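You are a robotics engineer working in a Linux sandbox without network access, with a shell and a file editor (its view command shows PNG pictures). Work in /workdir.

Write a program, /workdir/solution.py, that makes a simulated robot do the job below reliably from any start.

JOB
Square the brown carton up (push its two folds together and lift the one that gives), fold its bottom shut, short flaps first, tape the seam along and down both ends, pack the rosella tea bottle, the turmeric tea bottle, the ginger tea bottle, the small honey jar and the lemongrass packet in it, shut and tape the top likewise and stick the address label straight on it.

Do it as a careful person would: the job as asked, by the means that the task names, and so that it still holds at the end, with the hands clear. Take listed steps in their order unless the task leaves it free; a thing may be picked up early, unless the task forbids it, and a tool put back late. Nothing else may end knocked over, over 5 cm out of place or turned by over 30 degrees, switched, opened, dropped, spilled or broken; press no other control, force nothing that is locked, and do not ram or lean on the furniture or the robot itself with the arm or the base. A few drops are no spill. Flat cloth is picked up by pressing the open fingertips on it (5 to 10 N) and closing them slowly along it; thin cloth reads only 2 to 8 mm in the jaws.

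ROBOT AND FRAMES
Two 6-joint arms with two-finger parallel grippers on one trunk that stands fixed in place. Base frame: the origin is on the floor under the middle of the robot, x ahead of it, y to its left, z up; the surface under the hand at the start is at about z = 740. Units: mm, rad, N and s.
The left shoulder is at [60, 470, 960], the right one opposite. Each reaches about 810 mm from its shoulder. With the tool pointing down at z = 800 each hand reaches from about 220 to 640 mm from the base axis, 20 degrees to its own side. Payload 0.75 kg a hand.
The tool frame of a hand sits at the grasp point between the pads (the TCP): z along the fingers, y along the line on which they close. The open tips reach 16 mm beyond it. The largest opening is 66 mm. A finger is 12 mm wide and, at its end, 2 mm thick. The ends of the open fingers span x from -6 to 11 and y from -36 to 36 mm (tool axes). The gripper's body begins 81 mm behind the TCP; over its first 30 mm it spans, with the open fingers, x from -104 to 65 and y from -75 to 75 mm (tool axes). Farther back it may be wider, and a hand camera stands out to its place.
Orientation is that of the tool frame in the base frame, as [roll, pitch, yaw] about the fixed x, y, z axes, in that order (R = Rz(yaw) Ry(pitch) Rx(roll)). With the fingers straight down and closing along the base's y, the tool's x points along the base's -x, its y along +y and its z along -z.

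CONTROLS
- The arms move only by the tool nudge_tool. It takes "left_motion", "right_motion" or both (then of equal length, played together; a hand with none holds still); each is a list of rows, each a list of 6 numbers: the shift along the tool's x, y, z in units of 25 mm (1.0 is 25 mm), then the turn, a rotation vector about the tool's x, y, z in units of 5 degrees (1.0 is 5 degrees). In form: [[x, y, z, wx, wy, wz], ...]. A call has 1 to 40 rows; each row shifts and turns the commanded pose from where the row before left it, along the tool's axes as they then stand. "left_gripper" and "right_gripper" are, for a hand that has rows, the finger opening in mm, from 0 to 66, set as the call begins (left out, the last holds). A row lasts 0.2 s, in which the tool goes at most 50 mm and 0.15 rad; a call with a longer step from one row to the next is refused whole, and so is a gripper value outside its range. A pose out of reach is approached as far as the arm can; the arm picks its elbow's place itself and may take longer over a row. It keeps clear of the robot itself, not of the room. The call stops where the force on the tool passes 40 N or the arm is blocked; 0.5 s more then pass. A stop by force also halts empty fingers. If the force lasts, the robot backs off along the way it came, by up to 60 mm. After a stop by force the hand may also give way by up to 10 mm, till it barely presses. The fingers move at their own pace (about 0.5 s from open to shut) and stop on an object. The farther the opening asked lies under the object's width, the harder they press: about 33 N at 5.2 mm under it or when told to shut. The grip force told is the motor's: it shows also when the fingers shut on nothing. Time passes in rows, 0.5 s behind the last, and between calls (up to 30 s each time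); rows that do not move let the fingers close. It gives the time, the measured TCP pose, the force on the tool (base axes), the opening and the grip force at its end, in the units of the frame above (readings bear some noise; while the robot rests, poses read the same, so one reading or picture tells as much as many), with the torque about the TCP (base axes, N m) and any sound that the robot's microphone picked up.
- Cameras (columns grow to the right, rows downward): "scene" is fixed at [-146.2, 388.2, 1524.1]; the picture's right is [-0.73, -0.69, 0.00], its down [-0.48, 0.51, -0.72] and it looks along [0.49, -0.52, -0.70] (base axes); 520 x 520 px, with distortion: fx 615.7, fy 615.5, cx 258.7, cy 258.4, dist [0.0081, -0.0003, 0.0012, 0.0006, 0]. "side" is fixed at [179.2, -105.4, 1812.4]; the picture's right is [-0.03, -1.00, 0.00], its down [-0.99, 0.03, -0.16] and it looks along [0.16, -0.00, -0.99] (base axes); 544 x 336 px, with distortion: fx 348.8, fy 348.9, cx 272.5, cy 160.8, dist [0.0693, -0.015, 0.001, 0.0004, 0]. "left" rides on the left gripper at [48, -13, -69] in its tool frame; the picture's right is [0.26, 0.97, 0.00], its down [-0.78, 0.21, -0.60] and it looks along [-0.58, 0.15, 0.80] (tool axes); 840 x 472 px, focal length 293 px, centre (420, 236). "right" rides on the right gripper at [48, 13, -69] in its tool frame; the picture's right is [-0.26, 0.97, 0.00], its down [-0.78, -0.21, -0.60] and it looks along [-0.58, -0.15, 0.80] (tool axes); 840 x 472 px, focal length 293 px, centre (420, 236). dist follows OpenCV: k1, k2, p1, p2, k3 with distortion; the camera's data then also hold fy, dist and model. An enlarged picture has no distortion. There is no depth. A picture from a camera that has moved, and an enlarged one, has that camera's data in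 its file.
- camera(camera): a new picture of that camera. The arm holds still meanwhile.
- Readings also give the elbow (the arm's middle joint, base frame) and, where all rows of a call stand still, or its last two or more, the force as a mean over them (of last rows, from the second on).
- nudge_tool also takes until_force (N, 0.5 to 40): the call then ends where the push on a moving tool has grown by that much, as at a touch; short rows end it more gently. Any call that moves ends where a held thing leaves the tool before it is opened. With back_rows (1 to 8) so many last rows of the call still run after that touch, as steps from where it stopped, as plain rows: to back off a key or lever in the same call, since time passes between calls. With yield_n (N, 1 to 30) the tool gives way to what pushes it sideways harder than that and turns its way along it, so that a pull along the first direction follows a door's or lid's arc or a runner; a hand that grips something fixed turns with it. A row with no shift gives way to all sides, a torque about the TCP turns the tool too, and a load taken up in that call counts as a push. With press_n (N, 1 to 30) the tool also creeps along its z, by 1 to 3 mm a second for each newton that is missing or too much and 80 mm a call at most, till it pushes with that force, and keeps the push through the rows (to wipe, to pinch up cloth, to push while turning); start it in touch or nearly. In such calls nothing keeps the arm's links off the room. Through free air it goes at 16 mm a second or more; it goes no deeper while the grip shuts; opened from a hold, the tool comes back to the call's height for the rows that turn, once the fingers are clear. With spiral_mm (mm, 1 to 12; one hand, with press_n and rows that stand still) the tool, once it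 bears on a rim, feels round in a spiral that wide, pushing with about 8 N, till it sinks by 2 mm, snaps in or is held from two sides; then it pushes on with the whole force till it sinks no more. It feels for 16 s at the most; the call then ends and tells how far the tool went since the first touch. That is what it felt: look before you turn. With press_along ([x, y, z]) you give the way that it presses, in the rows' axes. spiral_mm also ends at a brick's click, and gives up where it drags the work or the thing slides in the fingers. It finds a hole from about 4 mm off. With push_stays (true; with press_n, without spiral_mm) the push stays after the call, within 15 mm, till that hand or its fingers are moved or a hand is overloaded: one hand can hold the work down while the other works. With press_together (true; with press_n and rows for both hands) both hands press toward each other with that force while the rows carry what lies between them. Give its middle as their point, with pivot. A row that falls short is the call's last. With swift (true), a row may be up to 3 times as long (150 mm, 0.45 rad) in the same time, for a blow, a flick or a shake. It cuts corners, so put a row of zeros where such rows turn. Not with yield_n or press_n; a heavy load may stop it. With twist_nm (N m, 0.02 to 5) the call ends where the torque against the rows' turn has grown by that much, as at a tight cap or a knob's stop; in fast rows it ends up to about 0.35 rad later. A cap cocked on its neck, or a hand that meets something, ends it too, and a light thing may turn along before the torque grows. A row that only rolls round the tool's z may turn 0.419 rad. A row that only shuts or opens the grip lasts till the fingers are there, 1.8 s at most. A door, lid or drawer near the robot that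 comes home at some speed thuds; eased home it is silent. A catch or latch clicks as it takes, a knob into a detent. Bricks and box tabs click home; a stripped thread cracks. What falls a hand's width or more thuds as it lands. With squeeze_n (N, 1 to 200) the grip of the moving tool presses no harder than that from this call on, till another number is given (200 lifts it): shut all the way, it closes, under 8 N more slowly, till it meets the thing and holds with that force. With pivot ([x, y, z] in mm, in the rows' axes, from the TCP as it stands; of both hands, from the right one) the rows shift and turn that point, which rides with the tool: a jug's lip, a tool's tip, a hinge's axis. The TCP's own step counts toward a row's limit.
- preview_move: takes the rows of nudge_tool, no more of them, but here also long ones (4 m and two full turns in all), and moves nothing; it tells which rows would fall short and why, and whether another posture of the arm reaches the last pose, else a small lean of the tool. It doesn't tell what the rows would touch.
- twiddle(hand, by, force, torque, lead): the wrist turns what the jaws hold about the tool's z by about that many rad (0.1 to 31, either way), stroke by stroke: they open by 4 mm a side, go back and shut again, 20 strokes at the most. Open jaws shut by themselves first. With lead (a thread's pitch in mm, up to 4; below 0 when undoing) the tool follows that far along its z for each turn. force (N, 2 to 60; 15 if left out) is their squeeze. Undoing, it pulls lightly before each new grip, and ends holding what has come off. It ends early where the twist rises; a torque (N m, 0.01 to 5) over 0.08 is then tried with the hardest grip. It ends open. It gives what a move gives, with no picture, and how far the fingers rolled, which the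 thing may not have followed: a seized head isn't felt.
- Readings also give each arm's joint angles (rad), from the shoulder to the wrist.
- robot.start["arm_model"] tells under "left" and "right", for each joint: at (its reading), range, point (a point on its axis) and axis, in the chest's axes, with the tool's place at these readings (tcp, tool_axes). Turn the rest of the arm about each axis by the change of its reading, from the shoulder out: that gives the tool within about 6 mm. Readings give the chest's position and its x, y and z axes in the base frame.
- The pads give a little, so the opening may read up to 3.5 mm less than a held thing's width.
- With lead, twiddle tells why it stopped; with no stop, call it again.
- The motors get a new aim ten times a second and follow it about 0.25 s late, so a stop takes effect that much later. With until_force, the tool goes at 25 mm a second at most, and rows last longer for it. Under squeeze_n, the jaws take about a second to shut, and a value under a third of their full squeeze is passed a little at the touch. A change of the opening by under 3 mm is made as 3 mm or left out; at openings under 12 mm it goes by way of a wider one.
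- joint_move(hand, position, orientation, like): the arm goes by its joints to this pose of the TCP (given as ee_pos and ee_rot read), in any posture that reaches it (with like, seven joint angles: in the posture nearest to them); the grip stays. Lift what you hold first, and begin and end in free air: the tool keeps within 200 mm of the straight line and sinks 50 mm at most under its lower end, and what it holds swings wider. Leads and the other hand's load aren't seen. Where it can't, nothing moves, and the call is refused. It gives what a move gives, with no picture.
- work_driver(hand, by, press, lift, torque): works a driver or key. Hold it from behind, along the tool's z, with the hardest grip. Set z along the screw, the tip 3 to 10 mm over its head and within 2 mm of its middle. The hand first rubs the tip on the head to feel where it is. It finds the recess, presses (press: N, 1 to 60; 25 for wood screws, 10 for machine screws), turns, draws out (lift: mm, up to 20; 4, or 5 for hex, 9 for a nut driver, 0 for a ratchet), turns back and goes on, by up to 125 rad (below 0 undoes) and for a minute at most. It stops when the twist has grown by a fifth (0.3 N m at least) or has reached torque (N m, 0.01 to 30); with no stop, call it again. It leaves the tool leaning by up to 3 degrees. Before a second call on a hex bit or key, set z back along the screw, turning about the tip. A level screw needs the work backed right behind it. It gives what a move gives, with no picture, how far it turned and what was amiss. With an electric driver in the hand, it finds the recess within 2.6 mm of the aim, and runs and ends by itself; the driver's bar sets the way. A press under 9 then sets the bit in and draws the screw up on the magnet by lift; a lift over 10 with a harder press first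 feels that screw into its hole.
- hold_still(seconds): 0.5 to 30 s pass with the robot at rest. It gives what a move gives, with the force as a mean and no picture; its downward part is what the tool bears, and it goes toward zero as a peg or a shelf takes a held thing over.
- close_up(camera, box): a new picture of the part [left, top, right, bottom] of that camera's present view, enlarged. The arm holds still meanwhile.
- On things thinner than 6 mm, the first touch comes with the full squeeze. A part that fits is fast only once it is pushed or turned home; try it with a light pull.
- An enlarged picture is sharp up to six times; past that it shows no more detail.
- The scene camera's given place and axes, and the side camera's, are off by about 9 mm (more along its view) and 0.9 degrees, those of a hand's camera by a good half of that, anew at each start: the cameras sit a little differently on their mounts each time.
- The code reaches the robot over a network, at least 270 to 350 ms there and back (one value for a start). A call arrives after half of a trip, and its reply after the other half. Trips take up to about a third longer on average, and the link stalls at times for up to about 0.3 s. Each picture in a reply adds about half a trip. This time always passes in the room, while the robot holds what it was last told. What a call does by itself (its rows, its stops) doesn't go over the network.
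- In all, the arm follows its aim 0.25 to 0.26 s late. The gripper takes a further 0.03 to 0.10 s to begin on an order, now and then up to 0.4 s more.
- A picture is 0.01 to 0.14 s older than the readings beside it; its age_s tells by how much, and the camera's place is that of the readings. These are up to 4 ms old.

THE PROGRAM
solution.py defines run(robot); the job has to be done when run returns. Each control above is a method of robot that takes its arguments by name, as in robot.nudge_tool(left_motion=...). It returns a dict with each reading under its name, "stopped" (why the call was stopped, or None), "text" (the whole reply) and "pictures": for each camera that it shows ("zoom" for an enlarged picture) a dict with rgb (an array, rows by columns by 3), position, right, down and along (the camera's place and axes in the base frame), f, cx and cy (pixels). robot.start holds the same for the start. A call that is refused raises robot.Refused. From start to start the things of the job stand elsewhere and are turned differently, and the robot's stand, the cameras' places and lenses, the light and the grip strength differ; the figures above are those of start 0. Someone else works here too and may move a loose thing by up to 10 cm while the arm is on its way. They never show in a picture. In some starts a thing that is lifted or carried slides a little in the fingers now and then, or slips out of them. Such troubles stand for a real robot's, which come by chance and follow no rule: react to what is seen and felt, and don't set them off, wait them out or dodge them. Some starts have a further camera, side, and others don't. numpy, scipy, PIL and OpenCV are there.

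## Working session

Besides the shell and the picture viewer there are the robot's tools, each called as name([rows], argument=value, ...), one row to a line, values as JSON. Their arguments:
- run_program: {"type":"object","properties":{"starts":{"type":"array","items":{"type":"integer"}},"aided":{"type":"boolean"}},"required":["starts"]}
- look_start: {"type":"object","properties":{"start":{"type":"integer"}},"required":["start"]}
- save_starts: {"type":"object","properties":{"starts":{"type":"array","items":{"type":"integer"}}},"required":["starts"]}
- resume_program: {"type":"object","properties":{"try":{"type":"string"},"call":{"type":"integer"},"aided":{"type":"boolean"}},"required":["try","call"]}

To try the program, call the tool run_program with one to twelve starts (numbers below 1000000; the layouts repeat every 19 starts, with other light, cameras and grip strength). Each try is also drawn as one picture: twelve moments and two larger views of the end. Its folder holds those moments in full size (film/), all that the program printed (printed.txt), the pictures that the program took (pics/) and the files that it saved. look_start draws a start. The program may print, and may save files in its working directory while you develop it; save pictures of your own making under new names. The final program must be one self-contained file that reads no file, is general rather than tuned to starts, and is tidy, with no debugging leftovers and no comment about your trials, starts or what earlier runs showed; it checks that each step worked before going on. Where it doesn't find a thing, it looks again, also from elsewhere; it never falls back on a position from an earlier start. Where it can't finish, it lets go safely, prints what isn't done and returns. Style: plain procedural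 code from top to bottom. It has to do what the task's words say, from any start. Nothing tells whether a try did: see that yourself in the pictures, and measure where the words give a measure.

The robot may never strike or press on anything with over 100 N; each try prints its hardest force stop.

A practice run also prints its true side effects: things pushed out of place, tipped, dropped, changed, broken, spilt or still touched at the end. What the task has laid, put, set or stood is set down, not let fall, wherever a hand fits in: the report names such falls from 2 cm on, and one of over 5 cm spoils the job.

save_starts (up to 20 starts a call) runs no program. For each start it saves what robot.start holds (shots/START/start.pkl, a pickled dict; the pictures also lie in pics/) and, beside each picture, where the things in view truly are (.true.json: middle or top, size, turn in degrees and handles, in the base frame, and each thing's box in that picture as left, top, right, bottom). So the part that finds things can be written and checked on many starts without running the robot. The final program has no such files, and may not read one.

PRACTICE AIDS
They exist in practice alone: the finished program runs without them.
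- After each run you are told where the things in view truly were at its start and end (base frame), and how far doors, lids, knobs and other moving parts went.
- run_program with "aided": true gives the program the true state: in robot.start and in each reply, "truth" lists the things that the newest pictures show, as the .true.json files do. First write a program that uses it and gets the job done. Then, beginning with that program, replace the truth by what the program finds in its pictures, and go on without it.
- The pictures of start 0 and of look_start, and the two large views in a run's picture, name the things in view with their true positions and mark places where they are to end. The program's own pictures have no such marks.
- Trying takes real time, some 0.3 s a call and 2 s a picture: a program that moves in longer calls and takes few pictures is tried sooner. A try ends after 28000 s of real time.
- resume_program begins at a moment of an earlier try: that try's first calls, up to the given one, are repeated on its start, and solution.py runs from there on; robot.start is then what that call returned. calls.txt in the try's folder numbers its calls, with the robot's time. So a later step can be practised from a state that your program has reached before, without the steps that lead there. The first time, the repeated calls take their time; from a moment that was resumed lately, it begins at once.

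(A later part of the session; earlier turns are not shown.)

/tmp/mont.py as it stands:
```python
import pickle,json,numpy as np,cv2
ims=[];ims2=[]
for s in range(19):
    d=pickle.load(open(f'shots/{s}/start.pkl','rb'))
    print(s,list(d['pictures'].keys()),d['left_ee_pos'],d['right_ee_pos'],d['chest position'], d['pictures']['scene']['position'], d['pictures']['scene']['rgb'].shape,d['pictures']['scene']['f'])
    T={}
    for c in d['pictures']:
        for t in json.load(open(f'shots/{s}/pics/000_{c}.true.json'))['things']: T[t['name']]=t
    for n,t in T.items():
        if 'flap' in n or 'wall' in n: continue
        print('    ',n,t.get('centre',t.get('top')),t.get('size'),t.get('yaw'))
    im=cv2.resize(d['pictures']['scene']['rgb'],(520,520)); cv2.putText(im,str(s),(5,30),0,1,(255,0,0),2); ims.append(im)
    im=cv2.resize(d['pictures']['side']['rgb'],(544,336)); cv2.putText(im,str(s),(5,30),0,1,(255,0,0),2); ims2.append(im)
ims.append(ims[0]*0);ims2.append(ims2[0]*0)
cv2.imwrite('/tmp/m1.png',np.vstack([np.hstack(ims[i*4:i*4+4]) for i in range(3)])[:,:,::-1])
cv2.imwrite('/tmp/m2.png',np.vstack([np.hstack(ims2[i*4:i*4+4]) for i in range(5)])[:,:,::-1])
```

```bash
cd /workdir/dev; cat dbg.py tail.py build.sh mkres.py kp.py e36.py e37.py tn.py pk.py lb.py log
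```

```text
import time, pickle, json, builtins, copy
_log = open("log.txt", "w")
np.set_printoptions(precision=1, suppress=True, linewidth=220)
def note(*a):
    builtins.print(*[round(float(x), 2) if isinstance(x, (float, np.floating)) else x for x in a], file=_log, flush=True)
def show_frame(T): return f"({T[0,3]:.0f},{T[1,3]:.0f},{deg(math.atan2(-T[0,1],T[1,1])):.0f})"
REC, KEPT, TRUTH = [], [], {}
G["n"] = 0
def state():
    return copy.deepcopy({k: ({c: {a: b for a, b in w.items() if a not in ("rgb", "truth")} for c, w in v.items()} if k == "fixed" else v) for k, v in G.items() if k not in ("robot", "now", "last")})
_call = call
def call(name, **args):
    if REC and name not in ("camera", "close_up") or REC and REC[-1]["name"] not in ("camera", "close_up"): REC[-1]["G"] = state()
    r = _call(name, **args)
    G["n"] += 1
    REC.append({"name": name, "args": args, "n": G["n"], "reply": {k: v for k, v in r.items() if k not in ("pictures", "text")}})
    for t in r.get("truth", []): TRUTH[t["name"]] = dict(t, n=G["n"])
    return r
_picture = picture
def picture(camera, box=None):
    v = _picture(camera, box); v["file"] = f"{G['n']:03d}_{'zoom' if box else camera}"; return v
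def truth(name=None, age=0):
    F, d = G.get("frame", np.eye(4)), {}
    for n, t in TRUTH.items():
        if t["n"] < G["n"] - age: continue
        d[n] = t = dict(t)
        for k in ("centre", "top"):
            if t.get(k) is not None and np.ndim(t[k]) == 1: t[k] = at(F, t[k]).round(1)
        if t.get("yaw") is not None: t["yaw"] = round(t["yaw"] + deg(math.atan2(F[1, 0], F[0, 0])), 1)
    return d if name is None else d.get(name) or next((t for n, t in d.items() if n.endswith(name)), None)
def keep(tag, views):
    KEPT.append({"tag": tag, "n": G["n"], "views": [{k: v for k, v in w.items() if k != "rgb"} for w in views], "G": state(), "truth": truth(age=6)})
def st(tag="", hands=("left", "right")):
    s = f"{tag} #{G['n']} t={G['now']['time_s']:.0f}"
    for h in hands:
        T = tool(h); s += f" |{h[0]} {T[:3,3].round().astype(int)} e={(T[:3,3]-G['aim'][h][:3,3]).round().astype(int)} F={force(h).round().astype(int)} g={gap(h):.1f}"
    if G["now"].get("heard"): s += f" <{G['now']['heard']}>"
    note(s)
def cs(tag=""):
    d = truth(); s = "   " + tag; c = d.get("brown carton")
    if c: s += f" C={np.array(c['centre']).astype(int)} {c['yaw']:g}/{c['tilt']}"
    for n, t in sorted(d.items()):
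        if t.get("now") and abs(t["now"]) > 2 and "back wall" not in n and "carton" in n:
            w = n.split()[2:]; s += " " + w[0][0] + w[1][0] + f"={t['now']:.0f}"
    note(s)
def _goods(age): return {n: t for n, t in truth(age=age).items() if n.endswith(("bottle", "jar", "packet"))}
def fit_frame():
    if not TRUTH: return
    mine = np.array([T[:2, 3] for T in G["goods"].values()] + [G["label"][:2, 3]])
    a = np.array([t["centre"][:2] for n, t in truth(age=99).items() if n.endswith(("bottle", "jar", "packet", "address label"))], float)
    b = mine[np.linalg.norm(mine - a[:, None], axis=2).argmin(1)]; A, B = a - a.mean(0), b - b.mean(0)
    t = math.atan2((A[:, 0] * B[:, 1] - A[:, 1] * B[:, 0]).sum(), (A * B).sum()); G["frame"] = pose([*b.mean(0), 0], Rz(t)) @ pose([*-a.mean(0), 0])
    g = truth("tape gun", 99)
    note("frame", round(deg(t), 1), b.mean(0) - a.mean(0), "resid", np.linalg.norm(at(G["frame"], np.c_[a, 0 * a[:, 0]])[:, :2] - b, axis=1).max(), {k: int(v) for k, v in G["table"].items()}, "gun", g and (g["centre"][:2] - G["gun"][:2, 3], round(g["yaw"] - deg(heading_of(G["gun"])), 1)))
    audit_carton("flat", 99)
def audit_goods(recent=False):
    mine = np.array([T[:2, 3] for T in G["goods"].values()]).reshape(-1, 2); out = []
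    for n, t in _goods(6).items():
        d = np.linalg.norm(mine - t["centre"][:2], axis=1).min() if len(mine) else 99
        if d > 2.5 or t.get("tilt", 0) > 3:
            if "carton" in G and np.abs(at(inv(G["carton"]["B"]), t["centre"])[:2]).max() < 110 and abs(at(inv(G["carton"]["B"]), t["centre"])[0]) < 78: continue
            out.append(f"{n.split()[0]} {t['centre'].round()} tilt {t.get('tilt')} off {d:.0f}")
    if out: note("   GOODS OFF", *out)
def audit_carton(tag, age=6):
    d = truth(age=age); c = d.get("brown carton")
    if tag == "flat":
        if c: note("   flat off", G["flat"][:2, 3] - c["centre"][:2], round(deg(heading_of(G["flat"])) - c["yaw"] - 90, 1))
        return
    k = G["carton"]; B = k["B"]; s = f"{tag} #{G['n']} {show_frame(B)} shear {k['shear']:.0f} flaps {np.round(k['flaps']).astype(int)}"
    if c:
        g = lambda n: (d.get("brown carton " + n) or {}).get("now")
        th = g("left wall") or g("right wall") or 90; side = 1 if k["depth"] > 200 else -1
        root = at(B, [-76.8 * side * math.cos(rad(k["shear"])), -76.8 * side * math.sin(rad(k["shear"])), -65.5])
        w = "bottom" if side > 0 else "top"
        s += f" | off {root - c['centre']} yaw {deg(wrapped(math.atan2(-B[0,1],B[1,1]) - rad(c['yaw'] + 90), math.pi)):.1f} th {th:.0f} {[g(n + ' ' + w + ' flap') for n in (('back', 'front') if side > 0 else ('front', 'back')) + (('left', 'right') if side > 0 else ('left', 'right'))]}"
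    note(s)
def audit_gun(K=None):
    if K is None:
        K = tool("right") @ inv(G["in gun"]); call("camera", camera="right") if G.get("spy") else None
    g = truth("tape gun", 4 if not G.get("spy") else 0)
    if not g: return
    y = -tool("right")[:3, 1]; x = g["centre"] - at(G.get("frame", np.eye(4)), g["handles"][0]); x = unit(x - (x @ y) * y)
    T = pose(g["centre"], np.column_stack([x, y, np.cross(x, y)]))
    note("     gun off: centre", at(inv(T), K[:3, 3]), "roller", at(inv(T) @ K, ROLLER) - ROLLER, "swivel", round(deg(math.asin(-(inv(T) @ K)[2, 0])), 1))
def spy():
    if G.get("spy"): call("camera", camera="side" if "side" in G["fixed"] else "scene")
    cs()


_run = run
def run(robot):
    for t in robot.start.get("truth", []): TRUTH[t["name"]] = dict(t, n=G["n"])
    try:
        _run(robot)
    except Exception:
        import traceback
        note("CRASH", [l.strip()[:150] for l in traceback.format_exc().splitlines() if not set(l) <= set(" ~^") and 'File' not in l][3:], G.get("why"))
    note("END", G["n"], round(G["now"]["time_s"]))
    if REC: REC[-1]["G"] = state()
    pickle.dump(REC, open("rec.pkl", "wb")); pickle.dump(KEPT, open("kept.pkl", "wb"))
#!/bin/sh
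# usage: build.sh [res.py] exp.py  -> solution.py (dev build)
cd /workdir/dev; cat lib.py cam.py cal.py see.py room.py find.py s[0-9].py dbg.py "$@" tail.py > ../solution.py; python3 -m py_compile ../solution.py
#!/usr/bin/env python3
"""mkres.py run start call -> res.py holding the program's state after that call of that try"""
import sys,pickle,base64,glob,zlib
run,start,n=map(int,sys.argv[1:4])
d=glob.glob(f'/workdir/runs/{run:03d}_start{start}')[0]
R=pickle.load(open(d+'/rec.pkl','rb'))
total=len(open(d+'/calls.txt').read().strip().splitlines())
i=next(k for k,r in enumerate(R) if r['n']==n)
print(d,'calls',total,'last n',R[-1]['n'],R[i]['name'],'-> resume at call',n+total-R[-1]['n'])
assert 'G' in R[i], [r['n'] for r in R[max(0,i-5):i+6] if 'G' in r]
now=next((r['reply'] for r in R[i::-1] if 'left_ee_pos' in r['reply']),None)
tr={t['name']:dict(t,n=r['n']) for r in R[:i+1] for t in r['reply'].get('truth',[])}
open('/workdir/dev/res.py','w').write(f'''
def begin(robot):
    import base64,zlib
    g,now,tr=pickle.loads(zlib.decompress(base64.b64decode({base64.b64encode(zlib.compress(pickle.dumps((R[i]['G'],now,tr))))!r})))
    G.update(g); G["robot"]=robot; G["last"]=robot.start; G["now"]=robot.start if "left_ee_pos" in robot.start else now
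    TRUTH.update(tr); G["n"]={n+total-R[-1]['n']}
''')
"""load the program's modules and the kept views of a try"""
import sys,pickle,glob,os,time
_M='lib cam cal see room find'.split()+[os.path.basename(f)[:-3] for f in sorted(glob.glob('/workdir/dev/s[0-9].py'))]
for _f in _M: exec(compile(open(f'/workdir/dev/{_f}.py').read(),_f,'exec'))
np.set_printoptions(precision=2,suppress=True,linewidth=200)
def note(*a): print(*[round(float(x),2) if isinstance(x,(float,np.floating)) else x for x in a])
keep=st=cs=audit_goods=audit_carton=lambda *a,**k:0
def show_frame(T): return f"({T[0,3]:.1f},{T[1,3]:.1f},{deg(math.atan2(-T[0,1],T[1,1])):.1f})"
def rdir(run,start): return glob.glob(f'/workdir/runs/{run:03d}_start{start}')[0]
def kept(run,start,tag=None):
    K=pickle.load(open(rdir(run,start)+'/kept.pkl','rb'))
    for k in K: k['dir']=rdir(run,start)
    return [k for k in K if tag is None or k['tag'].startswith(tag)]
import functools
@functools.lru_cache(None)
def picfiles(d):
    ns=[r['n'] for r in pickle.load(open(d+'/rec.pkl','rb')) if r['name'] in('camera','close_up')]
    fs=sorted(glob.glob(d+'/pics/*.png'),key=lambda f:int(os.path.basename(f).split('_')[0]))
    return dict(zip(ns[::-1],fs[::-1]))
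def use(k):
    G.update(pickle.loads(pickle.dumps(k['G']))); vs=[]
    for v in k['views']:
        vs.append(dict(v,rgb=cv2.imread(picfiles(k['dir'])[int(v['file'].split('_')[0])])[:,:,::-1].copy()))
    return vs
def show(ims,c=3,f='/tmp/a.png'):
    ims=[i if i.dtype==np.uint8 else (np.clip(i,0,1)*255).astype(np.uint8) for i in ims]
    h=max(i.shape[0] for i in ims); w=max(i.shape[1] for i in ims)
    ims=[np.pad(i if i.ndim==3 else np.dstack([i]*3),((0,h-i.shape[0]),(0,w-i.shape[1]),(0,0))) for i in ims]
    c=min(c,len(ims)); ims+=[ims[0]*0]*(-len(ims)%c)
    cv2.imwrite(f,np.vstack([np.hstack(ims[i:i+c]) for i in range(0,len(ims),c)])[:,:,::-1])
def outline(v,parts,col=(0,255,0)):
    im=v['rgb'].copy() if 'im' not in v else v['im']
    for p in parts: cv2.polylines(im,[cv2.convexHull((project(v,p)*8).astype(np.int32))],True,col,1,cv2.LINE_AA,3)
    return im
def run(robot):
    begin(robot); survey(); square_up(); stand_up(); fold_flaps(); take_gun(); lay_tape(); put_gun_back()
def run(robot):
    begin(robot); G["spy"]=1; fold_flaps(); take_gun(); lay_tape(); put_gun_back(); rest(); look_at_carton(15); keep("taped", views_of(G["carton"]["B"][:3,3],200))
def roll_hand(C,phi,back=0):
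    """right hand with both open tips on the -x wall; C frame on the axis (x along it)"""
    phi=-phi-rad(30)
    R=Rx(phi)@Ry(rad(12)*math.cos(phi))@axes(X,Z)
    return C@pose(np.array([-78.5-back,0,0])-R@[2,0,15],R)
def pivot_hand(C,back=0):
    R=down(rad(205),rad(52))
    return C@pose(np.array([78.5+back,0,10])-R@[2,0,15],R)
def turnover(B,W,d=92,F=8):
    C=shifted(B,[0,0,-d]); f=B[:3,0]*F
    def go(ws,back=0,f=np.zeros(3),**k):
        move(left=[pivot_hand(c,back) for c,p in ws],right=[roll_hand(c,p,back) for c,p in ws],push={'left':-f,'right':f},**k); st(f'{deg(ws[-1][1]):.0f}'); 
    swing('right',shifted(roll_hand(C,0,18),[0,0,120]),True)
    travel(left=shifted(pivot_hand(C,40),[0,0,100]),grip=0)
    go([(C,0)],12,grip={'right':66}); go([(C,0)],1,step=8); go([(C,0)],0,f,rest=4); look('z1',B[:3,3])
    U=pose([*W[:2,3],925],W[:3,:3]); f=W[:3,0]*F
    go([(shifted(C,[0,0,30]),0),(U,0)],0,f,step=12); look('z2',B[:3,3])
    for a in (0,60,120):
        go([(U,rad(a+10*k)) for k in range(1,7)],0,f,turn=0.08); look(f'z3_{a:03d}',B[:3,3])
    E=pose([*W[:2,3],740+d+1],W[:3,:3])
    go([(shifted(E,[0,0,15]),math.pi)],0,f,step=15); go([(E,math.pi)],0,f,step=5); look('z4',B[:3,3])
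    go([(E,math.pi)],0,rest=3); go([(E,math.pi)],20,step=8); go([(shifted(E,[0,0,180]),math.pi)],35); look('z5',B[:3,3])
def TOP(rim=878):
    t=truth('inside'); yaw=(t['yaw']-90+90)%180-90
    if yaw<0: yaw+=180
    return pose([t['top'][0],t['top'][1],rim],Rz(rad(yaw)))
def spread(B,peak=72,r=55,F=4):
    R={'left':Rx(-rad(30))@edge_on(X,rad(24),Y),'right':Rx(-rad(0))@edge_on(-X,rad(10),Y)}
    def P(h,s,phi,clear=0,up=0):
        out=s*X; d=Z*math.cos(phi)+out*math.sin(phi); n=-out*math.cos(phi)+Z*math.sin(phi)
        p=out*76.8+r*d+(2+clear)*n+Z*up+Y*10; side=-np.sign(R[h][:,1]@out)
        return B@pose(p-R[h]@[2,side*33,15],R[h]),-B[:3,:3]@n
    def go(phis,F,clear=0,up=0,**k):
        Q={h:[P(h,s,rad(p),clear,up) for p in phis] for h,s in HANDS}
        move(**{h:[q[0] for q in Q[h]] for h in Q},push={h:Q[h][-1][1]*F for h in Q},**k); st(f'o{phis[-1]}'); cs()
    swing('right',P('right',-1,0,25,50)[0]); travel(left=P('left',1,0,25,50)[0],grip=66)
    go([0],0,25,grip=66); look('s1',B[:3,3])
    go([0],0,7,step=8); go([10,20],F*.7,step=6); go([30,45],F,step=6); go([60,peak],F,step=6); look('s2',B[:3,3])
    go([55,35],0,step=8); go([20],0,10,60); look('s3',B[:3,3])
def grasp(hand,n,off,z,R,w,sq=20):
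    for k in range(3):
        snap('tmp','side'); p=np.array(good(n)['centre'])+off
        T=pose([p[0],p[1],z],R)
        travel(**{hand:shifted(T,[0,0,70])},grip=min(66,w+26))
        o=settle(hand,shifted(T,[0,0,22]),1.5,(1,1,0)); snap('tmp',hand)
        if np.linalg.norm((np.array(good(n)['centre'])+off-p)[:2])<4: break
        mv(hand,shifted(T,[0,0,70]))
    mv(hand,shifted(T,o),step=8)
    rel(hand,[0,0,0],grip=0,rest=6,squeeze_n=sq); st('grip',[hand]); return T
GOODS={'small honey jar':(50,64),'lemongrass packet':(45,60),'rosella tea bottle':(39,111),'turmeric tea bottle':(39,111),'ginger tea bottle':(39,111)}
def good(n):
    t=truth(n); print('   ',n,t and (t['centre'],t['yaw'],t['tilt'])); return t
def stage(n,S=(275,50)):
    w,h=GOODS[n]; snap('tmp','side'); t=good(n); p=t['centre']; d=np.array(p)-SHOULDER['left']; hd=math.atan2(d[1],d[0]); hs=rad(-60)
    if 'packet' in n:
        hd=hd+(rad(t['yaw'])-hd+math.pi/2)%math.pi-math.pi/2; hs=rad(67-180)
    z=740+h-(4 if h<100 else 6)
    grasp('left',n,0,z,down(hd),w)
    rel('left',[0,0,125],step=15)
    T=pose([*S,z],down(hs)); travel(left=pose([*S,G['aim']['left'][2,3]],down(hs)))
    mv('left',shifted(T,[0,0,12]),step=15); mv('left',shifted(T,[0,0,-2]),step=4); st('set',['left'])
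    rel('left',[0,0,0],grip=min(66,w+20),rest=4); mv('left',shifted(T,[0,0,900-z]))
    travel(left=pose([330,330,950],down(rad(-30))))
def pack(n,spot,heading,lean):
    w,h=GOODS[n]; snap('tmp','side'); t=good(n); p=t['centre']; d=np.array(p)-SHOULDER['right']; hd=math.atan2(d[1],d[0]); off=np.zeros(3)
    if 'packet' in n: hd=hd+(rad(t['yaw'])-hd+math.pi/2)%math.pi-math.pi/2; off=Rz(hd)@[24,0,0]
    z=740+h+(1 if h<100 else -3); lean=rad(lean)
    travel(right=pose([310,-20,1010],down(hd,rad(22))))
    p=grasp('right',n,off,z,down(hd,lean),w)[:3,3]; z=tool('right')[2,3]
    up=953+h+8
    mv('right',[pose([p[0],p[1],900],down(hd,lean)),pose([p[0]-10,p[1]-25,up],down(hd,rad(20)))],step=15); snap('tmp','side'); good(n); B=TOP()
    R=B[:3,:3]@down(rad(heading),lean); T=pose(np.r_[at(B,[*spot,0])[:2],z+(7 if abs(spot[1])>30 else 4)],R)
    travel(right=shifted(T,[0,0,up-z-7])); o=settle('right',shifted(T,[0,0,150]),1.5,(1,1,0)); T=shifted(T,o)
    mv('right',shifted(T,[0,0,30]),step=12); st('in',['right']); look('p_'+n[:4],B[:3,3])
    mv('right',shifted(T,[0,0,-1]),step=4); st('set',['right']); good(n)
    rel('right',[0,0,0],grip=min(66,gap('right')+11),rest=4); mv('right',shifted(T,[0,0,1000-z]),step=15); snap('tmp','side'); t=good(n); cs(); print('   in box',at(inv(TOP()),t['centre']))
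def flat_hand(p,heading,inc,side=1):
    """closing axis upright, fingertips' end at p"""
    h=np.array([math.cos(heading),math.sin(heading),0]); R=axes(h*math.cos(inc)-Z*math.sin(inc),side*np.cross(Z,h))
    return pose(np.asarray(p)-R@[2,0,15],R)
def lab(tag=''):
    t=truth('address label'); print(tag,'label',t and {k:t[k] for k in t if k not in('name','box','size')},G['now'].get('heard'))
def take_label(inc=20,deep=14):
    snap('tmp','side'); t=truth('address label'); hd=rad(t['yaw']+90); h=np.array([math.cos(hd),math.sin(hd),0]); p=np.array(t['centre'])+h*(deep-57)
    T=flat_hand(p,hd,rad(inc))
    swing('left',shifted(T,-30*h+[0,0,130])); mv('left',shifted(T,-30*h),grip=24,step=15); o=settle('left',shifted(T,-25*h),1.0); T=shifted(T,o)
    mv('left',T,step=4); st('at',['left']); snap('a1l','left')
    rel('left',[0,0,0],grip=0,rest=5,squeeze_n=200); st('grip',['left']); snap('a2','left'); lab()
    for d in ((-5,8),(-15,25),(-35,55),(-60,90)):
        mv('left',shifted(T,d[0]*h+[0,0,d[1]]),step=4); st(d,['left']); snap(f'a3_{d[1]:02d}','left'); lab()
    zoom('a4',at(tool('left'),[0,0,40]),130); zoom('a5',at(tool('left'),[0,0,40]),110,'side')
def lay_label(B,top,x=-35,deep=14):
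    hd=math.atan2(-B[1,1],-B[0,1]); L=114-deep-0.5
    def T(h,back=0,inc=22): return flat_hand(at(B,[x,-57+math.sqrt(L*L-min(h,62)**2)+back,top+h]),hd,rad(inc))
    def seen(tag):
        st(tag); t=truth('address label'); print('   ',at(inv(B),t['centre']),round(t['yaw']-deg(hd)+90,1),t['tilt'],t['foot_top_z'],{k:t[k] for k in t if k not in('name','box','size','centre','yaw','tilt','foot_top_z')})
    rel('left',[-20,-20,T(100)[2,3]-G['aim']['left'][2,3]],step=12); travel(left=T(100)); o=settle('left',T(78),1.0); seen('over'); zoom('b0',at(B,[x,0,20]),130,'side')
    for h in (60,45,30,18,10):
        mv('left',shifted(T(h),o),step=4); seen(h)
    zoom('b1',at(B,[x,0,20]),130,'side')
    R=B[:3,:3]@down(rad(90),rad(25))
    def P(y,z): return pose(at(B,[x,y,top+z])-R@[4,0,16],R)
    travel(right=P(-45,50),grip=44)
    def press(y,F=8):
        mv('right',P(y,12),step=10); mv('right',P(y,1),step=4); mv('right',P(y,0),push=[0,0,-F],rest=3); seen(f'press {y}')
    press(-38); mv('right',P(-38,12),step=6); press(0); zoom('b2',at(B,[x,0,20]),130,'side')
    rel('left',[0,0,0],grip=12,rest=3); seen('open')
    for b in (10,20,35,60): mv('left',shifted(T(12,b),o),step=3); seen(f'back {b}')
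    rel('left',[-20,60,70]); zoom('b3',at(B,[x,0,20]),130,'side')
    mv('right',P(0,12),step=6); press(38); mv('right',P(38,12),step=6); rel('right',[0,-150,60]); travel(left=pose([330,480,950],down(0))); seen('end')
    zoom('b4',at(B,[x,0,20]),130,'side'); zoom('b5',at(B,[x,0,0]),110)
#!/bin/sh
# log [run|-] [start]
r=$1; [ -z "$r" -o "$r" = - ] && r=$(ls /workdir/runs | sort -n | tail -1 | cut -d_ -f1)
for d in /workdir/runs/$(printf %03d $(expr $r + 0))_start${2:-*}; do echo "## $d"; cat $d/log.txt | sed 's/  */ /g; s/\[ /[/g; s/ \]/]/g'; done
```

```bash
cd /workdir/dev; ./log 67 3 | tail -75 | cut -c1-220
```

```text
carton 0.54 #333 (347,-156,74) shear -1 flaps [-4 -1 93 97] | off [1.2 4. 0.5] yaw -0.4 th 87 [-7.1, -0.9, 98.0, 96.3]
fold 0 behind [1. 1.] #340 t=654 |l [374 -39 1011] e=[-1 1 -1] F=[1 -1 4] g=0.0 |r [310 -273 1013] e=[0 -1 1] F=[1 -1 3] g=0.0
 C=[322 -233 881] -15.7/90 bb=-7 lb=98 lw=87 rb=96 rw=87
fold 0 behind [2. 1.] #341 t=656 |l [369 -68 1011] e=[3 2 0] F=[-6 10 -1] g=0.0 |r [319 -243 1011] e=[0 -1 -1] F=[-3 -5 -1] g=0.0
 C=[322 -231 881] -16.7/90 bb=-4 lb=98 lw=87 rb=96 rw=87
fold 20 behind [9. 3.] #342 t=658 |l [372 -83 1008] e=[11 7 -1] F=[-4 16 0] g=0.0 |r [326 -225 1008] e=[1 -4 -2] F=[-5 -10 0] g=0.0
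 C=[323 -223 881] -18.7/90 bb=18 fb=14 lb=98 lw=87 rb=96 rw=87
fold 32 behind [8. 3.] #343 t=659 |l [370 -93 1003] e=[12 8 -2] F=[-4 17 0] g=0.0 |r [329 -216 1003] e=[1 -5 -2] F=[-6 -11 2] g=0.0
 C=[324 -221 881] -19.7/90 bb=31 fb=24 lb=98 lw=87 rb=96 rw=87
fold 45 behind [5. 1.] #344 t=660 |l [366 -103 996] e=[11 7 -2] F=[-4 16 3] g=0.0 |r [332 -206 997] e=[2 -4 -1] F=[-5 -10 3] g=0.0
 C=[324 -222 881] -19.7/90 bb=45 fb=39 lb=98 lw=87 rb=96 rw=87
fold 75 behind [-0. -0.] #345 t=662 |l [361 -117 973] e=[10 6 -2] F=[-4 15 4] g=0.0 |r [337 -193 974] e=[3 -5 -1] F=[0 -5 10] g=0.0
 C=[323 -223 881] -19.7/90 bb=80 fb=78 lb=98 lw=87 rb=96 rw=87
fold 90 behind [3. 4.] #346 t=664 |l [362 -119 965] e=[11 6 3] F=[1 3 17] g=0.0 |r [338 -190 966] e=[4 -4 4] F=[-4 -9 18] g=0.0
 C=[324 -222 881] -19.7/90 bb=90 fb=90 lb=98 lw=87 rb=96 rw=87
fold 45 behind [2. 0.] #347 t=666 |l [356 -108 1000] e=[1 1 2] F=[7 -14 0] g=0.0 |r [330 -202 999] e=[0 1 1] F=[2 2 -4] g=0.0
 C=[320 -221 881] -19.7/90 bb=49 fb=46 lb=98 lw=87 rb=96 rw=87
carton 0.59 #359 (351,-151,70) shear -3 flaps [47 48 99 97] | off [1.1 -0.2 0.5] yaw -0.0 th 87 [46.5, 46.4, 97.9, 96.3]
gun gripped #368 t=701 |r [419 -602 765] e=[0 -1 0] F=[0 0 3] g=21.8
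gauge [-0.5 7. 0.1 0.3] 0.52
 gun off: centre [1.5 1.4 -0.8] roller [1.8 2.2 0.1] swivel -0.4
hold #384 t=738 |l [313 -138 964] e=[-1 -2 2] F=[-2 4 23] g=65.9
 C=[320 -221 881] -19.7/90 bb=90 fb=90 lb=98 lw=87 rb=96 rw=87
roll (-125, -58, -5) [-2.2 -127.6 -58.9] 
 gun off: centre [-4.1 1.5 0.6] roller [-3.9 2.4 5.5] swivel -2.0
roll (-125, -58, -5) [1.9 -116. -58.3] 
 gun off: centre [-3.7 -1.7 1.] roller [-3.5 -0.9 7.] swivel -2.4
roll (-125, -4, -5) [3.7 -112.4 -2.8] 
 gun off: centre [-2.8 -3.1 0.8] roller [-2.7 -2.3 7.4] swivel -2.6
roll (-121, 8, -4) [2.3 -110.9 5.8] 
 gun off: centre [-3.4 -3.4 1.4] roller [-3.3 -2.6 9.6] swivel -3.3
roll (-114, 11, -2) [-2.8 -110.6 1.6] rip
 gun off: centre [-3.6 -2.7 1.2] roller [-3.5 -1.9 8.5] swivel -2.9
roll (-107, 13, -2) [-5.5 -107.6 6.] 
 gun off: centre [-2.7 -3.4 2.4] roller [-2.7 -2.6 11.3] swivel -3.6
roll (-100, 15, -2) [-3.7 -101.6 12.] rip
 gun off: centre [-3.4 -4.8 1.4] roller [-3.3 -4. 8.5] swivel -2.9
roll (-95, 18, -2) [-3.9 -99.3 13.1] 
 gun off: centre [-3. -5.1 1.3] roller [-2.9 -4.3 8.8] swivel -3.1
roll (np.float64(-94.30137317054422), 13, 0) [-10.6 -104.1 -2.] 
 gun off: centre [-3. -5.6 1.6] roller [-2.9 -4.8 9.4] swivel -3.2
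roll (-50, 13, 0) [-18. -90. -2.6] rip
 gun off: centre [-1.6 -10.5 2.3] roller [-1.6 -9.6 11.8] swivel -3.8
hold #410 t=777 |l [375 -97 946] e=[-4 1 -18] F=[2 -5 12] g=0.0
 C=[287 -142 884] -10.7/92 bb=91 fb=49 lb=98 rb=114 rw=87
roll (10, 13, 0) [-14.8 -32.7 -1.6] 
 gun off: centre [-7.9 -7.2 6.8] roller [-9.4 -6.4 29.8] swivel -9.3
roll (90, 13, 52) [-4.7 99.4 -2.2] 
 gun off: centre [-8.4 -8.9 -12.9] roller [-8.5 -8. -23.9] swivel 4.4
roll (112, 13, 52) [-4.6 116.9 0.7] 
 gun off: centre [-9.2 -6.7 -14.2] roller [-9.7 -5.9 -28.8] swivel 5.9
roll (120, 13, 52) [-3.6 124. 1.] 
 gun off: centre [-9.7 -6.9 -14.8] roller [-10.2 -6. -30.4] swivel 6.3
roll (126, 13, 52) [-3.9 129.3 1.5] 
 gun off: centre [-9.8 -6.6 -14.1] roller [-10.4 -5.8 -29.8] swivel 6.4
roll (132, 13, 52) [-3.7 133.3 1.4] 
 gun off: centre [-9.6 -6.5 -15.3] roller [-10.4 -5.6 -33.] swivel 7.1
roll (128, -17, 54) [1.4 127.1 -15.2] 
 gun off: centre [-14.3 1.8 -24.6] roller [-18.5 2.6 -59.9] swivel 14.4
roll (128, -15, 56) [-4.2 107.5 -7.6] 
 gun off: centre [-13.9 1.3 -23.6] roller [-17.7 2.2 -57.5] swivel 13.8
roll (128, -55, 56) [-6.2 102.4 -39.6] 
 gun off: centre [-14.5 1.6 -27.9] roller [-20.8 2.5 -70.5] swivel 17.5
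roll (128, -55, 44) [-6. 99.3 -45.9] 
 gun off: centre [-13.7 2.5 -25.9] roller [-18.5 3.3 -63.3] swivel 15.3
roll (128, -55, 36) [-4.5 100.9 -48.4] 
 gun off: centre [-14.4 2.9 -25.4] roller [-18.9 3.7 -62.1] swivel 15.0
roll (150, -55, 36) [-0.7 149.4 -52.3] 
 gun off: centre [-14.6 1.9 -27.5] roller [-20.5 2.7 -69.] swivel 17.0
gun 0.73 0.61 (481,-547,26)
carton 0.26 #462 (359,-156,81) shear -11 flaps [90 90 90 90] | off [42.6 -84.1 0.5] yaw -0.3 th 87 [53.7, 49.4, 97.7, 99.0]
carton 0.26 #462 (361,-156,81) shear -12 flaps [90 90 90 90] | off [43. -84.2 0.5] yaw -0.2 th 87 [53.7, 49.4, 97.7, 99.0]
carton 0.32 #462 (379,-79,82) shear -4 flaps [90 90 90 90] | off [71.8 -10.5 0.5] yaw 0.4 th 87 [53.7, 49.4, 97.7, 99.0]
CRASH ['raise Trouble("the carton is not seen in the shape that it should have")', '<run_path>.Trouble: the carton is not seen in the shape that it should have'] None
END 462 880
```

```bash
cd /workdir/dev; ./log 54 | cut -c1-200 | head -80; ls /workdir/runs/067_start3 /workdir/runs/067_start3/pics | head -100 | tr '\n' ' '
```

```text
## /workdir/runs/054_start14
(137, -17, 54) fk=[-2.4 138.6 -17.5] F=[0. -1. -1.] g=22 roller=[-9.5 136.3 -18.] psi=53 side=-0.2 e=[-2.4 1.6 -0.5]
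(128, -17, 54) fk=[-2.7 130. -17.] F=[6. 10. -4.] g=22 roller=[-10.5 128.4 -17.5] psi=54 side=-0.5 e=[-2.7 2. 0.]
(128, -15, 56) fk=[-0.8 124.4 -11.] F=[-4. -1. -4.] g=22 roller=[-9.1 122.7 -13.7] psi=56 side=-0.6 e=[-0.8 -3.6 4.] <heard: rip>
(128, -50, 56) fk=[-2.6 121.6 -44.7] F=[-0. 6. -1.] g=22 roller=[-14.5 121.2 -47.2] psi=57 side=-1.9 e=[-2.6 -6.4 5.3] <heard: rip>
(128, -50, 44) fk=[-0.6 116.5 -44.3] F=[6. 12. -4.] g=22 roller=[-13.3 117.2 -48.2] psi=45 side=-2.3 e=[-0.6 -11.5 5.7]
(128, -50, 36) fk=[0.4 118.7 -44.5] F=[7. 11. -2.] g=22 roller=[-13.1 120.9 -48.] psi=37 side=-1.9 e=[0.4 -9.3 5.5] <heard: snap>
(150, -50, 36) fk=[-1. 150.4 -48.] F=[-5. -5. -6.] g=22 roller=[-16.1 152.5 -51.3] psi=36 side=-2.5 e=[-1. 0.4 2.]
 t=350 |l [374 -81 965] e=[1.4 -0.9 1.4] F=[-1 2 23] g=0 |r [299 -358 1237] e=[-1.3 0.1 2.6] F=[-3 1 -9] g=22
over t=373 |r [420 -483 969] e=[3. -0.8 5.9] F=[-2 0 -2] g=22
nose t=376 |r [390 -489 905] e=[2.6 -1.3 5.9] F=[-1 0 6] g=22
flat t=382 |r [323 -500 767] e=[1.2 0.4 1.8] F=[2 0 4] g=22
{'name': 'blue tape gun', 'centre': array([385.3, -473.3, 769.]), 'size': [307.0, 125.0, 58.0], 'yaw': 9.8, 'tilt': 0, 'foot_top_z': [740.0, 798.0], 'handles': [[286.0, -505.0, 769.0]]}
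 C=[293 -186 881] -32.1/90 bb=90.4 fb=90.3 ft=1.4 lb=91.1 rb=92.3 rw=87.4
/workdir/runs/067_start3: calls.txt film film.png kept.pkl log.txt pics printed.txt rec.pkl solution.py  /workdir/runs/067_start3/pics: 226_right.json 226_right.png 253_right.json 253_right.png 256_right.json 256_right.png 257_zoom.json 257_zoom.png 258_zoom.json 258_zoom.png 282_right.json 282_right.png 285_right.json 285_right.png 286_zoom.json 286_zoom.png 287_zoom.json 287_zoom.png 295_side.json 295_side.png 297_side.json 297_side.png 299_side.json 299_side.png 301_side.json 301_side.png 303_side.json 303_side.png 305_side.json 305_side.png 307_side.json 307_side.png 309_side.json 309_side.png 317_side.json 317_side.png 319_side.json 319_side.png 321_side.json 321_side.png 323_side.json 323_side.png 325_side.json 325_side.png 327_side.json 327_side.png 329_side.json 329_side.png 331_side.json 331_side.png 336_right.json 336_right.png 340_right.json 340_right.png 341_zoom.json 341_zoom.png 342_zoom.json 342_zoom.png 348_side.json 348_side.png 350_side.json 350_side.png 352_side.json 352_side.png 354_side.json 354_side.png 356_side.json 356_side.png 358_side.json 358_side.png 360_side.json 360_side.png 363_side.json 363_side.png 365_side.json 365_side.png 367_side.json 367_side.png 372_right.json 372_right.png 375_right.json 375_right.png 376_zoom.json 376_zoom.png 377_zoom.json 377_zoom.png 399_right.json 399_right.png 
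```

```bash
cd /workdir/runs; ls 054_start14/pics 054_start14/*.png 050_start14/*.png 052_start14/*.png 057_start14/*.png| tr '\n' ' '; cd ../dev; ./log 52 | cut -c1-170 | head -40; cat mont.py | head -30
```

```text
050_start14/film.png 050_start14/i1.png 050_start14/i2.png 050_start14/i3.png 050_start14/tmp.png 052_start14/a.png 052_start14/b.png 052_start14/film.png 052_start14/tmp.png 054_start14/film.png 054_start14/i3.png 054_start14/tmp.png 057_start14/film.png 057_start14/tmp.png 057_start14/z1.png 057_start14/z2.png 057_start14/z3_000.png 057_start14/z3_060.png 057_start14/z3_120.png 057_start14/z4.png 057_start14/z5.png  054_start14/pics: 203_right.json 203_right.png 205_right.json 205_right.png 207_right.json 207_right.png 209_right.json 209_right.png 211_right.json 211_right.png 214_right.json 214_right.png 216_right.json 216_right.png 229_right.json 229_right.png 230_scene.json 230_scene.png 231_zoom.json 231_zoom.png ## /workdir/runs/052_start14
[335.4 -126. 947.] [-4.9 133.9 -5.6]
(132, -8, 52) fk=[-3.4 133.1 -7.8] F=[0. -1. -1.] g=22 roller=[-10.3 131.6 -8.5] psi=52 side=-0.3 e=[-3.4 1.1 0.2]
(126, -25, 52) fk=[-3. 129.4 -25.6] F=[6. 10. -4.] g=22 roller=[-10.5 127.5 -26.] psi=51 side=-0.3 e=[-3. 3.4 -0.6]
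(125, -25, 52) fk=[-1.6 126.6 -24.4] F=[6. 11. -4.] g=22 roller=[-11.5 125.4 -25.5] psi=52 side=-0.7 e=[-1.6 1.6 0.6]
(125, -25, 52) fk=[-0.3 120.1 -23.3] F=[6. 13. -4.] g=22 roller=[-12.1 119.9 -26.] psi=52 side=-1.7 e=[-0.3 -4.9 1.7] <heard: rip>
(125, -60, 52) fk=[-2.5 116.9 -55.2] F=[-1. 6. -0.] g=22 roller=[-16.9 117.6 -59.2] psi=53 side=-2.7 e=[-2.5 -8.1 4.8] <heard: rip>
(125, -30, 52) fk=[-1.3 114.5 -29.4] F=[2. 5. -9.] g=23 roller=[-11.6 115.4 -34.2] psi=52 side=-2.4 e=[-1.3 -10.5 0.6]
(125, -12, 52) fk=[-1.4 114. -12.7] F=[2. 5. -9.] g=23 roller=[-11.1 115.5 -17.7] psi=52 side=-1.9 e=[-1.4 -11. -0.7]
(125, -4, 52) fk=[-1.3 114.1 -4.8] F=[2. 5. -10.] g=23 roller=[-12.3 115.5 -9.7] psi=52 side=-2.4 e=[-1.3 -10.9 -0.8]
(125, -20, 52) fk=[-0.4 113.9 -14.9] F=[1. 4. 0.] g=23 roller=[-14.3 115.2 -20.4] psi=53 side=-2.5 e=[-0.4 -11.1 5.1] <heard: rip>
(125, -35, 52) fk=[-0.6 113.2 -28.7] F=[0. 4. 1.] g=23 roller=[-15.9 114.5 -33.8] psi=53 side=-3.0 e=[-0.6 -11.8 6.3] <heard: rip>
 C=[291 -189 881] -32.1/90 bb=90.4 fb=90.3 lb=91.1 lw=87.4 rb=92.3 rw=87.4
#!/usr/bin/env python3
"""mont.py [-c cols] [-w width] [-r run] names... -> /tmp/a.png ; name[:l,t,r,b]"""
import sys,glob,cv2,numpy as np,argparse,os
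ap=argparse.ArgumentParser(); ap.add_argument('-c',type=int,default=3); ap.add_argument('-w',type=int,default=500); ap.add_argument('-r',default=None); ap.add_argument('-s',default=None); ap.add_argument('-o',default='/tmp/a.png'); ap.add_argument('n',nargs='*')
a=ap.parse_args()
runs=sorted(glob.glob('/workdir/runs/*'),key=lambda p:int(os.path.basename(p).split('_')[0]))
num=lambda r:int(os.path.basename(r).split('_')[0])
n0=num(runs[-1]) if a.r is None else int(a.r)
ds=[r for r in runs if num(r)==n0 and (a.s is None or r.endswith('start'+a.s))]; d=ds
ims=[]
for n in a.n or ['*']:
    n,_,box=n.partition(':')
    for f in sorted(glob.glob(n) if n.startswith('/') else sum((glob.glob(f'{d}/{n}.png') for d in ds),[])):
        if f.endswith('film.png') and n=='*': continue
        im=cv2.imread(f)
        if box:
            l,t,r,b=map(int,box.split(',')); im=im[t:b,l:r]
        im=cv2.resize(im,(a.w,round(im.shape[0]*a.w/im.shape[1])),interpolation=cv2.INTER_AREA if im.shape[1]>a.w else cv2.INTER_CUBIC)
        cv2.putText(im,(f.split('start')[-1].split('/')[0]+' ' if len(ds)>1 else '')+os.path.basename(f)[:-4],(4,18),0,.6,(255,255,0),2); ims.append(im)
rows=[]
for i in range(0,len(ims),a.c):
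    r=ims[i:i+a.c]; h=max(x.shape[0] for x in r)
    r=[np.pad(x,((0,h-x.shape[0]),(0,0),(0,0))) for x in r]+[np.zeros((h,a.w,3),np.uint8)]*(min(a.c,len(ims))-len(r))
    rows.append(np.hstack(r))
cv2.imwrite(a.o,np.vstack(rows)); print(d,len(ims))
```

```bash
cd /workdir/dev; ./mont.py -c 3 -w 520 /workdir/runs/054_start14/i3.png /workdir/runs/057_start14/z3_000.png /workdir/runs/057_start14/z3_060.png /workdir/runs/050_start14/i3.png /workdir/runs/052_start14/a.png /workdir/runs/052_start14/b.png && echo ok
```

```text
['/workdir/runs/067_start3'] 6
ok
```

View /tmp/a.png

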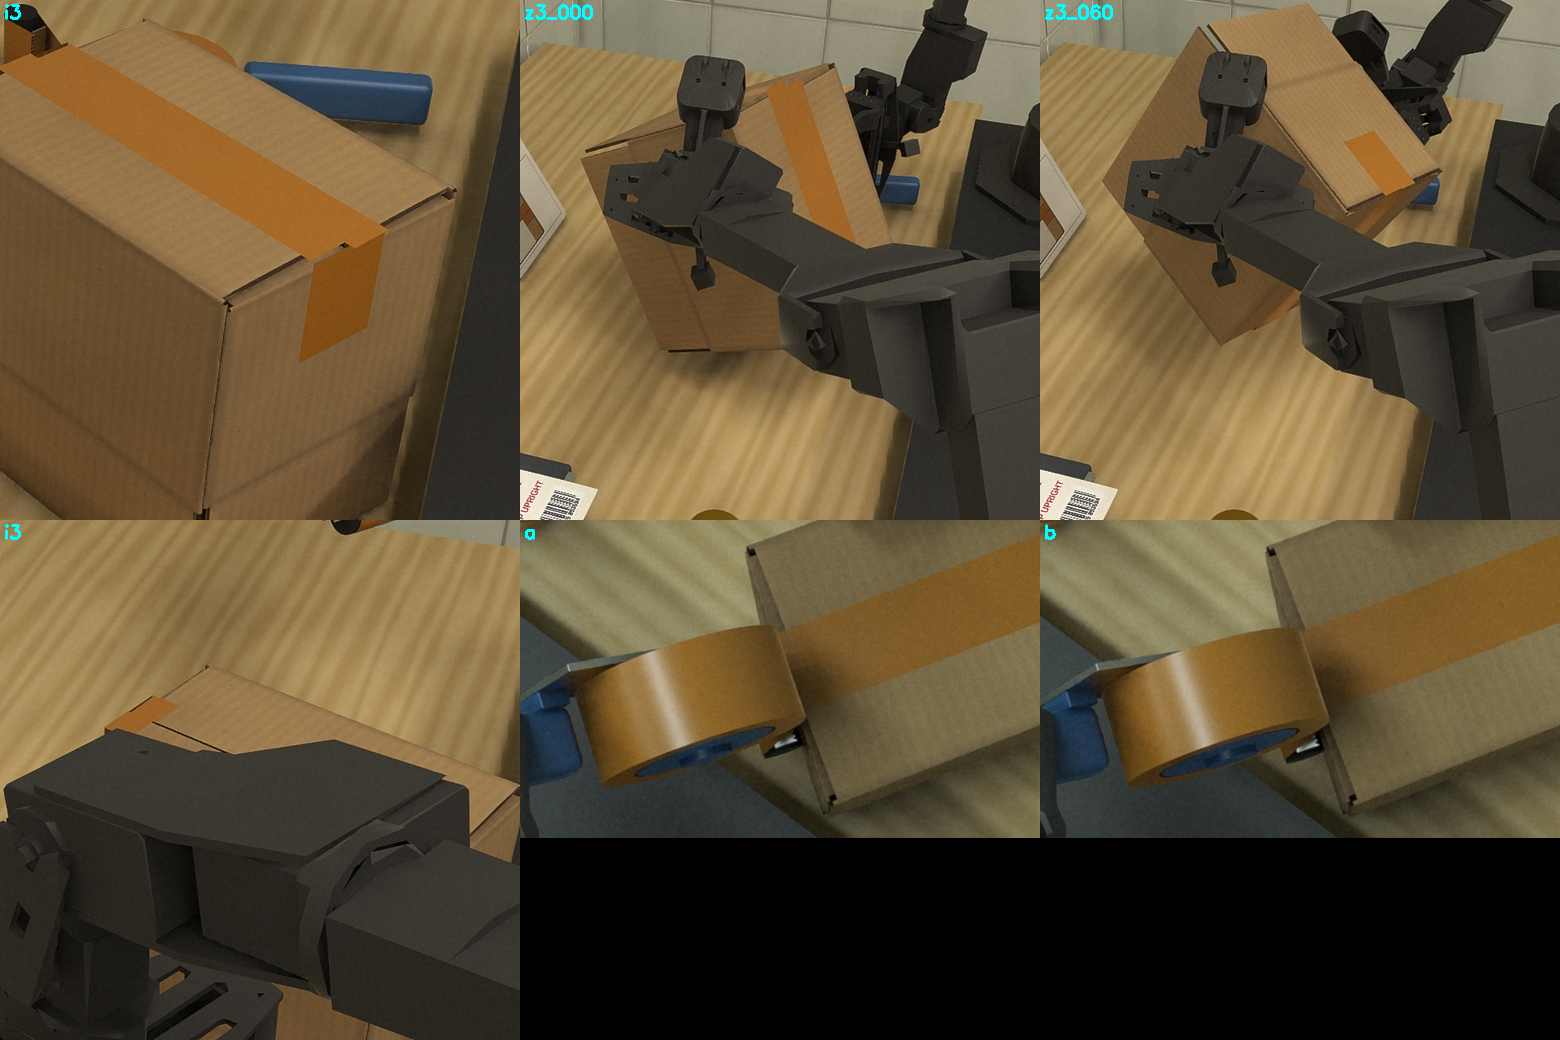

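```bash
cd /workdir/runs/067_start3; ls pics | grep png | tail -32 | tr '\n' ' '; cd ../../dev; f=$(ls ../runs/067_start3/pics/*.png | sort | tail -30); ./mont.py -c 3 -w 560 $(ls /workdir/runs/067_start3/pics/4*.png | sort | sed -n '2p;3p;5p;8p;10p') $(ls /workdir/runs/067_start3/pics/*.png | sort | tail -4)
```

```text
421_zoom.png 422_left.png 423_right.png 434_right.png 436_right.png 438_right.png 440_right.png 442_right.png 444_right.png 447_right.png 449_right.png 451_right.png 453_right.png 460_right.png 463_right.png 465_right.png 467_right.png 469_right.png 472_right.png 474_right.png 476_right.png 478_right.png 480_right.png 482_right.png 484_right.png 499_right.png 500_zoom.png 501_zoom.png 507_right.png 510_right.png 511_zoom.png 512_zoom.png ['/workdir/runs/067_start3'] 9
```

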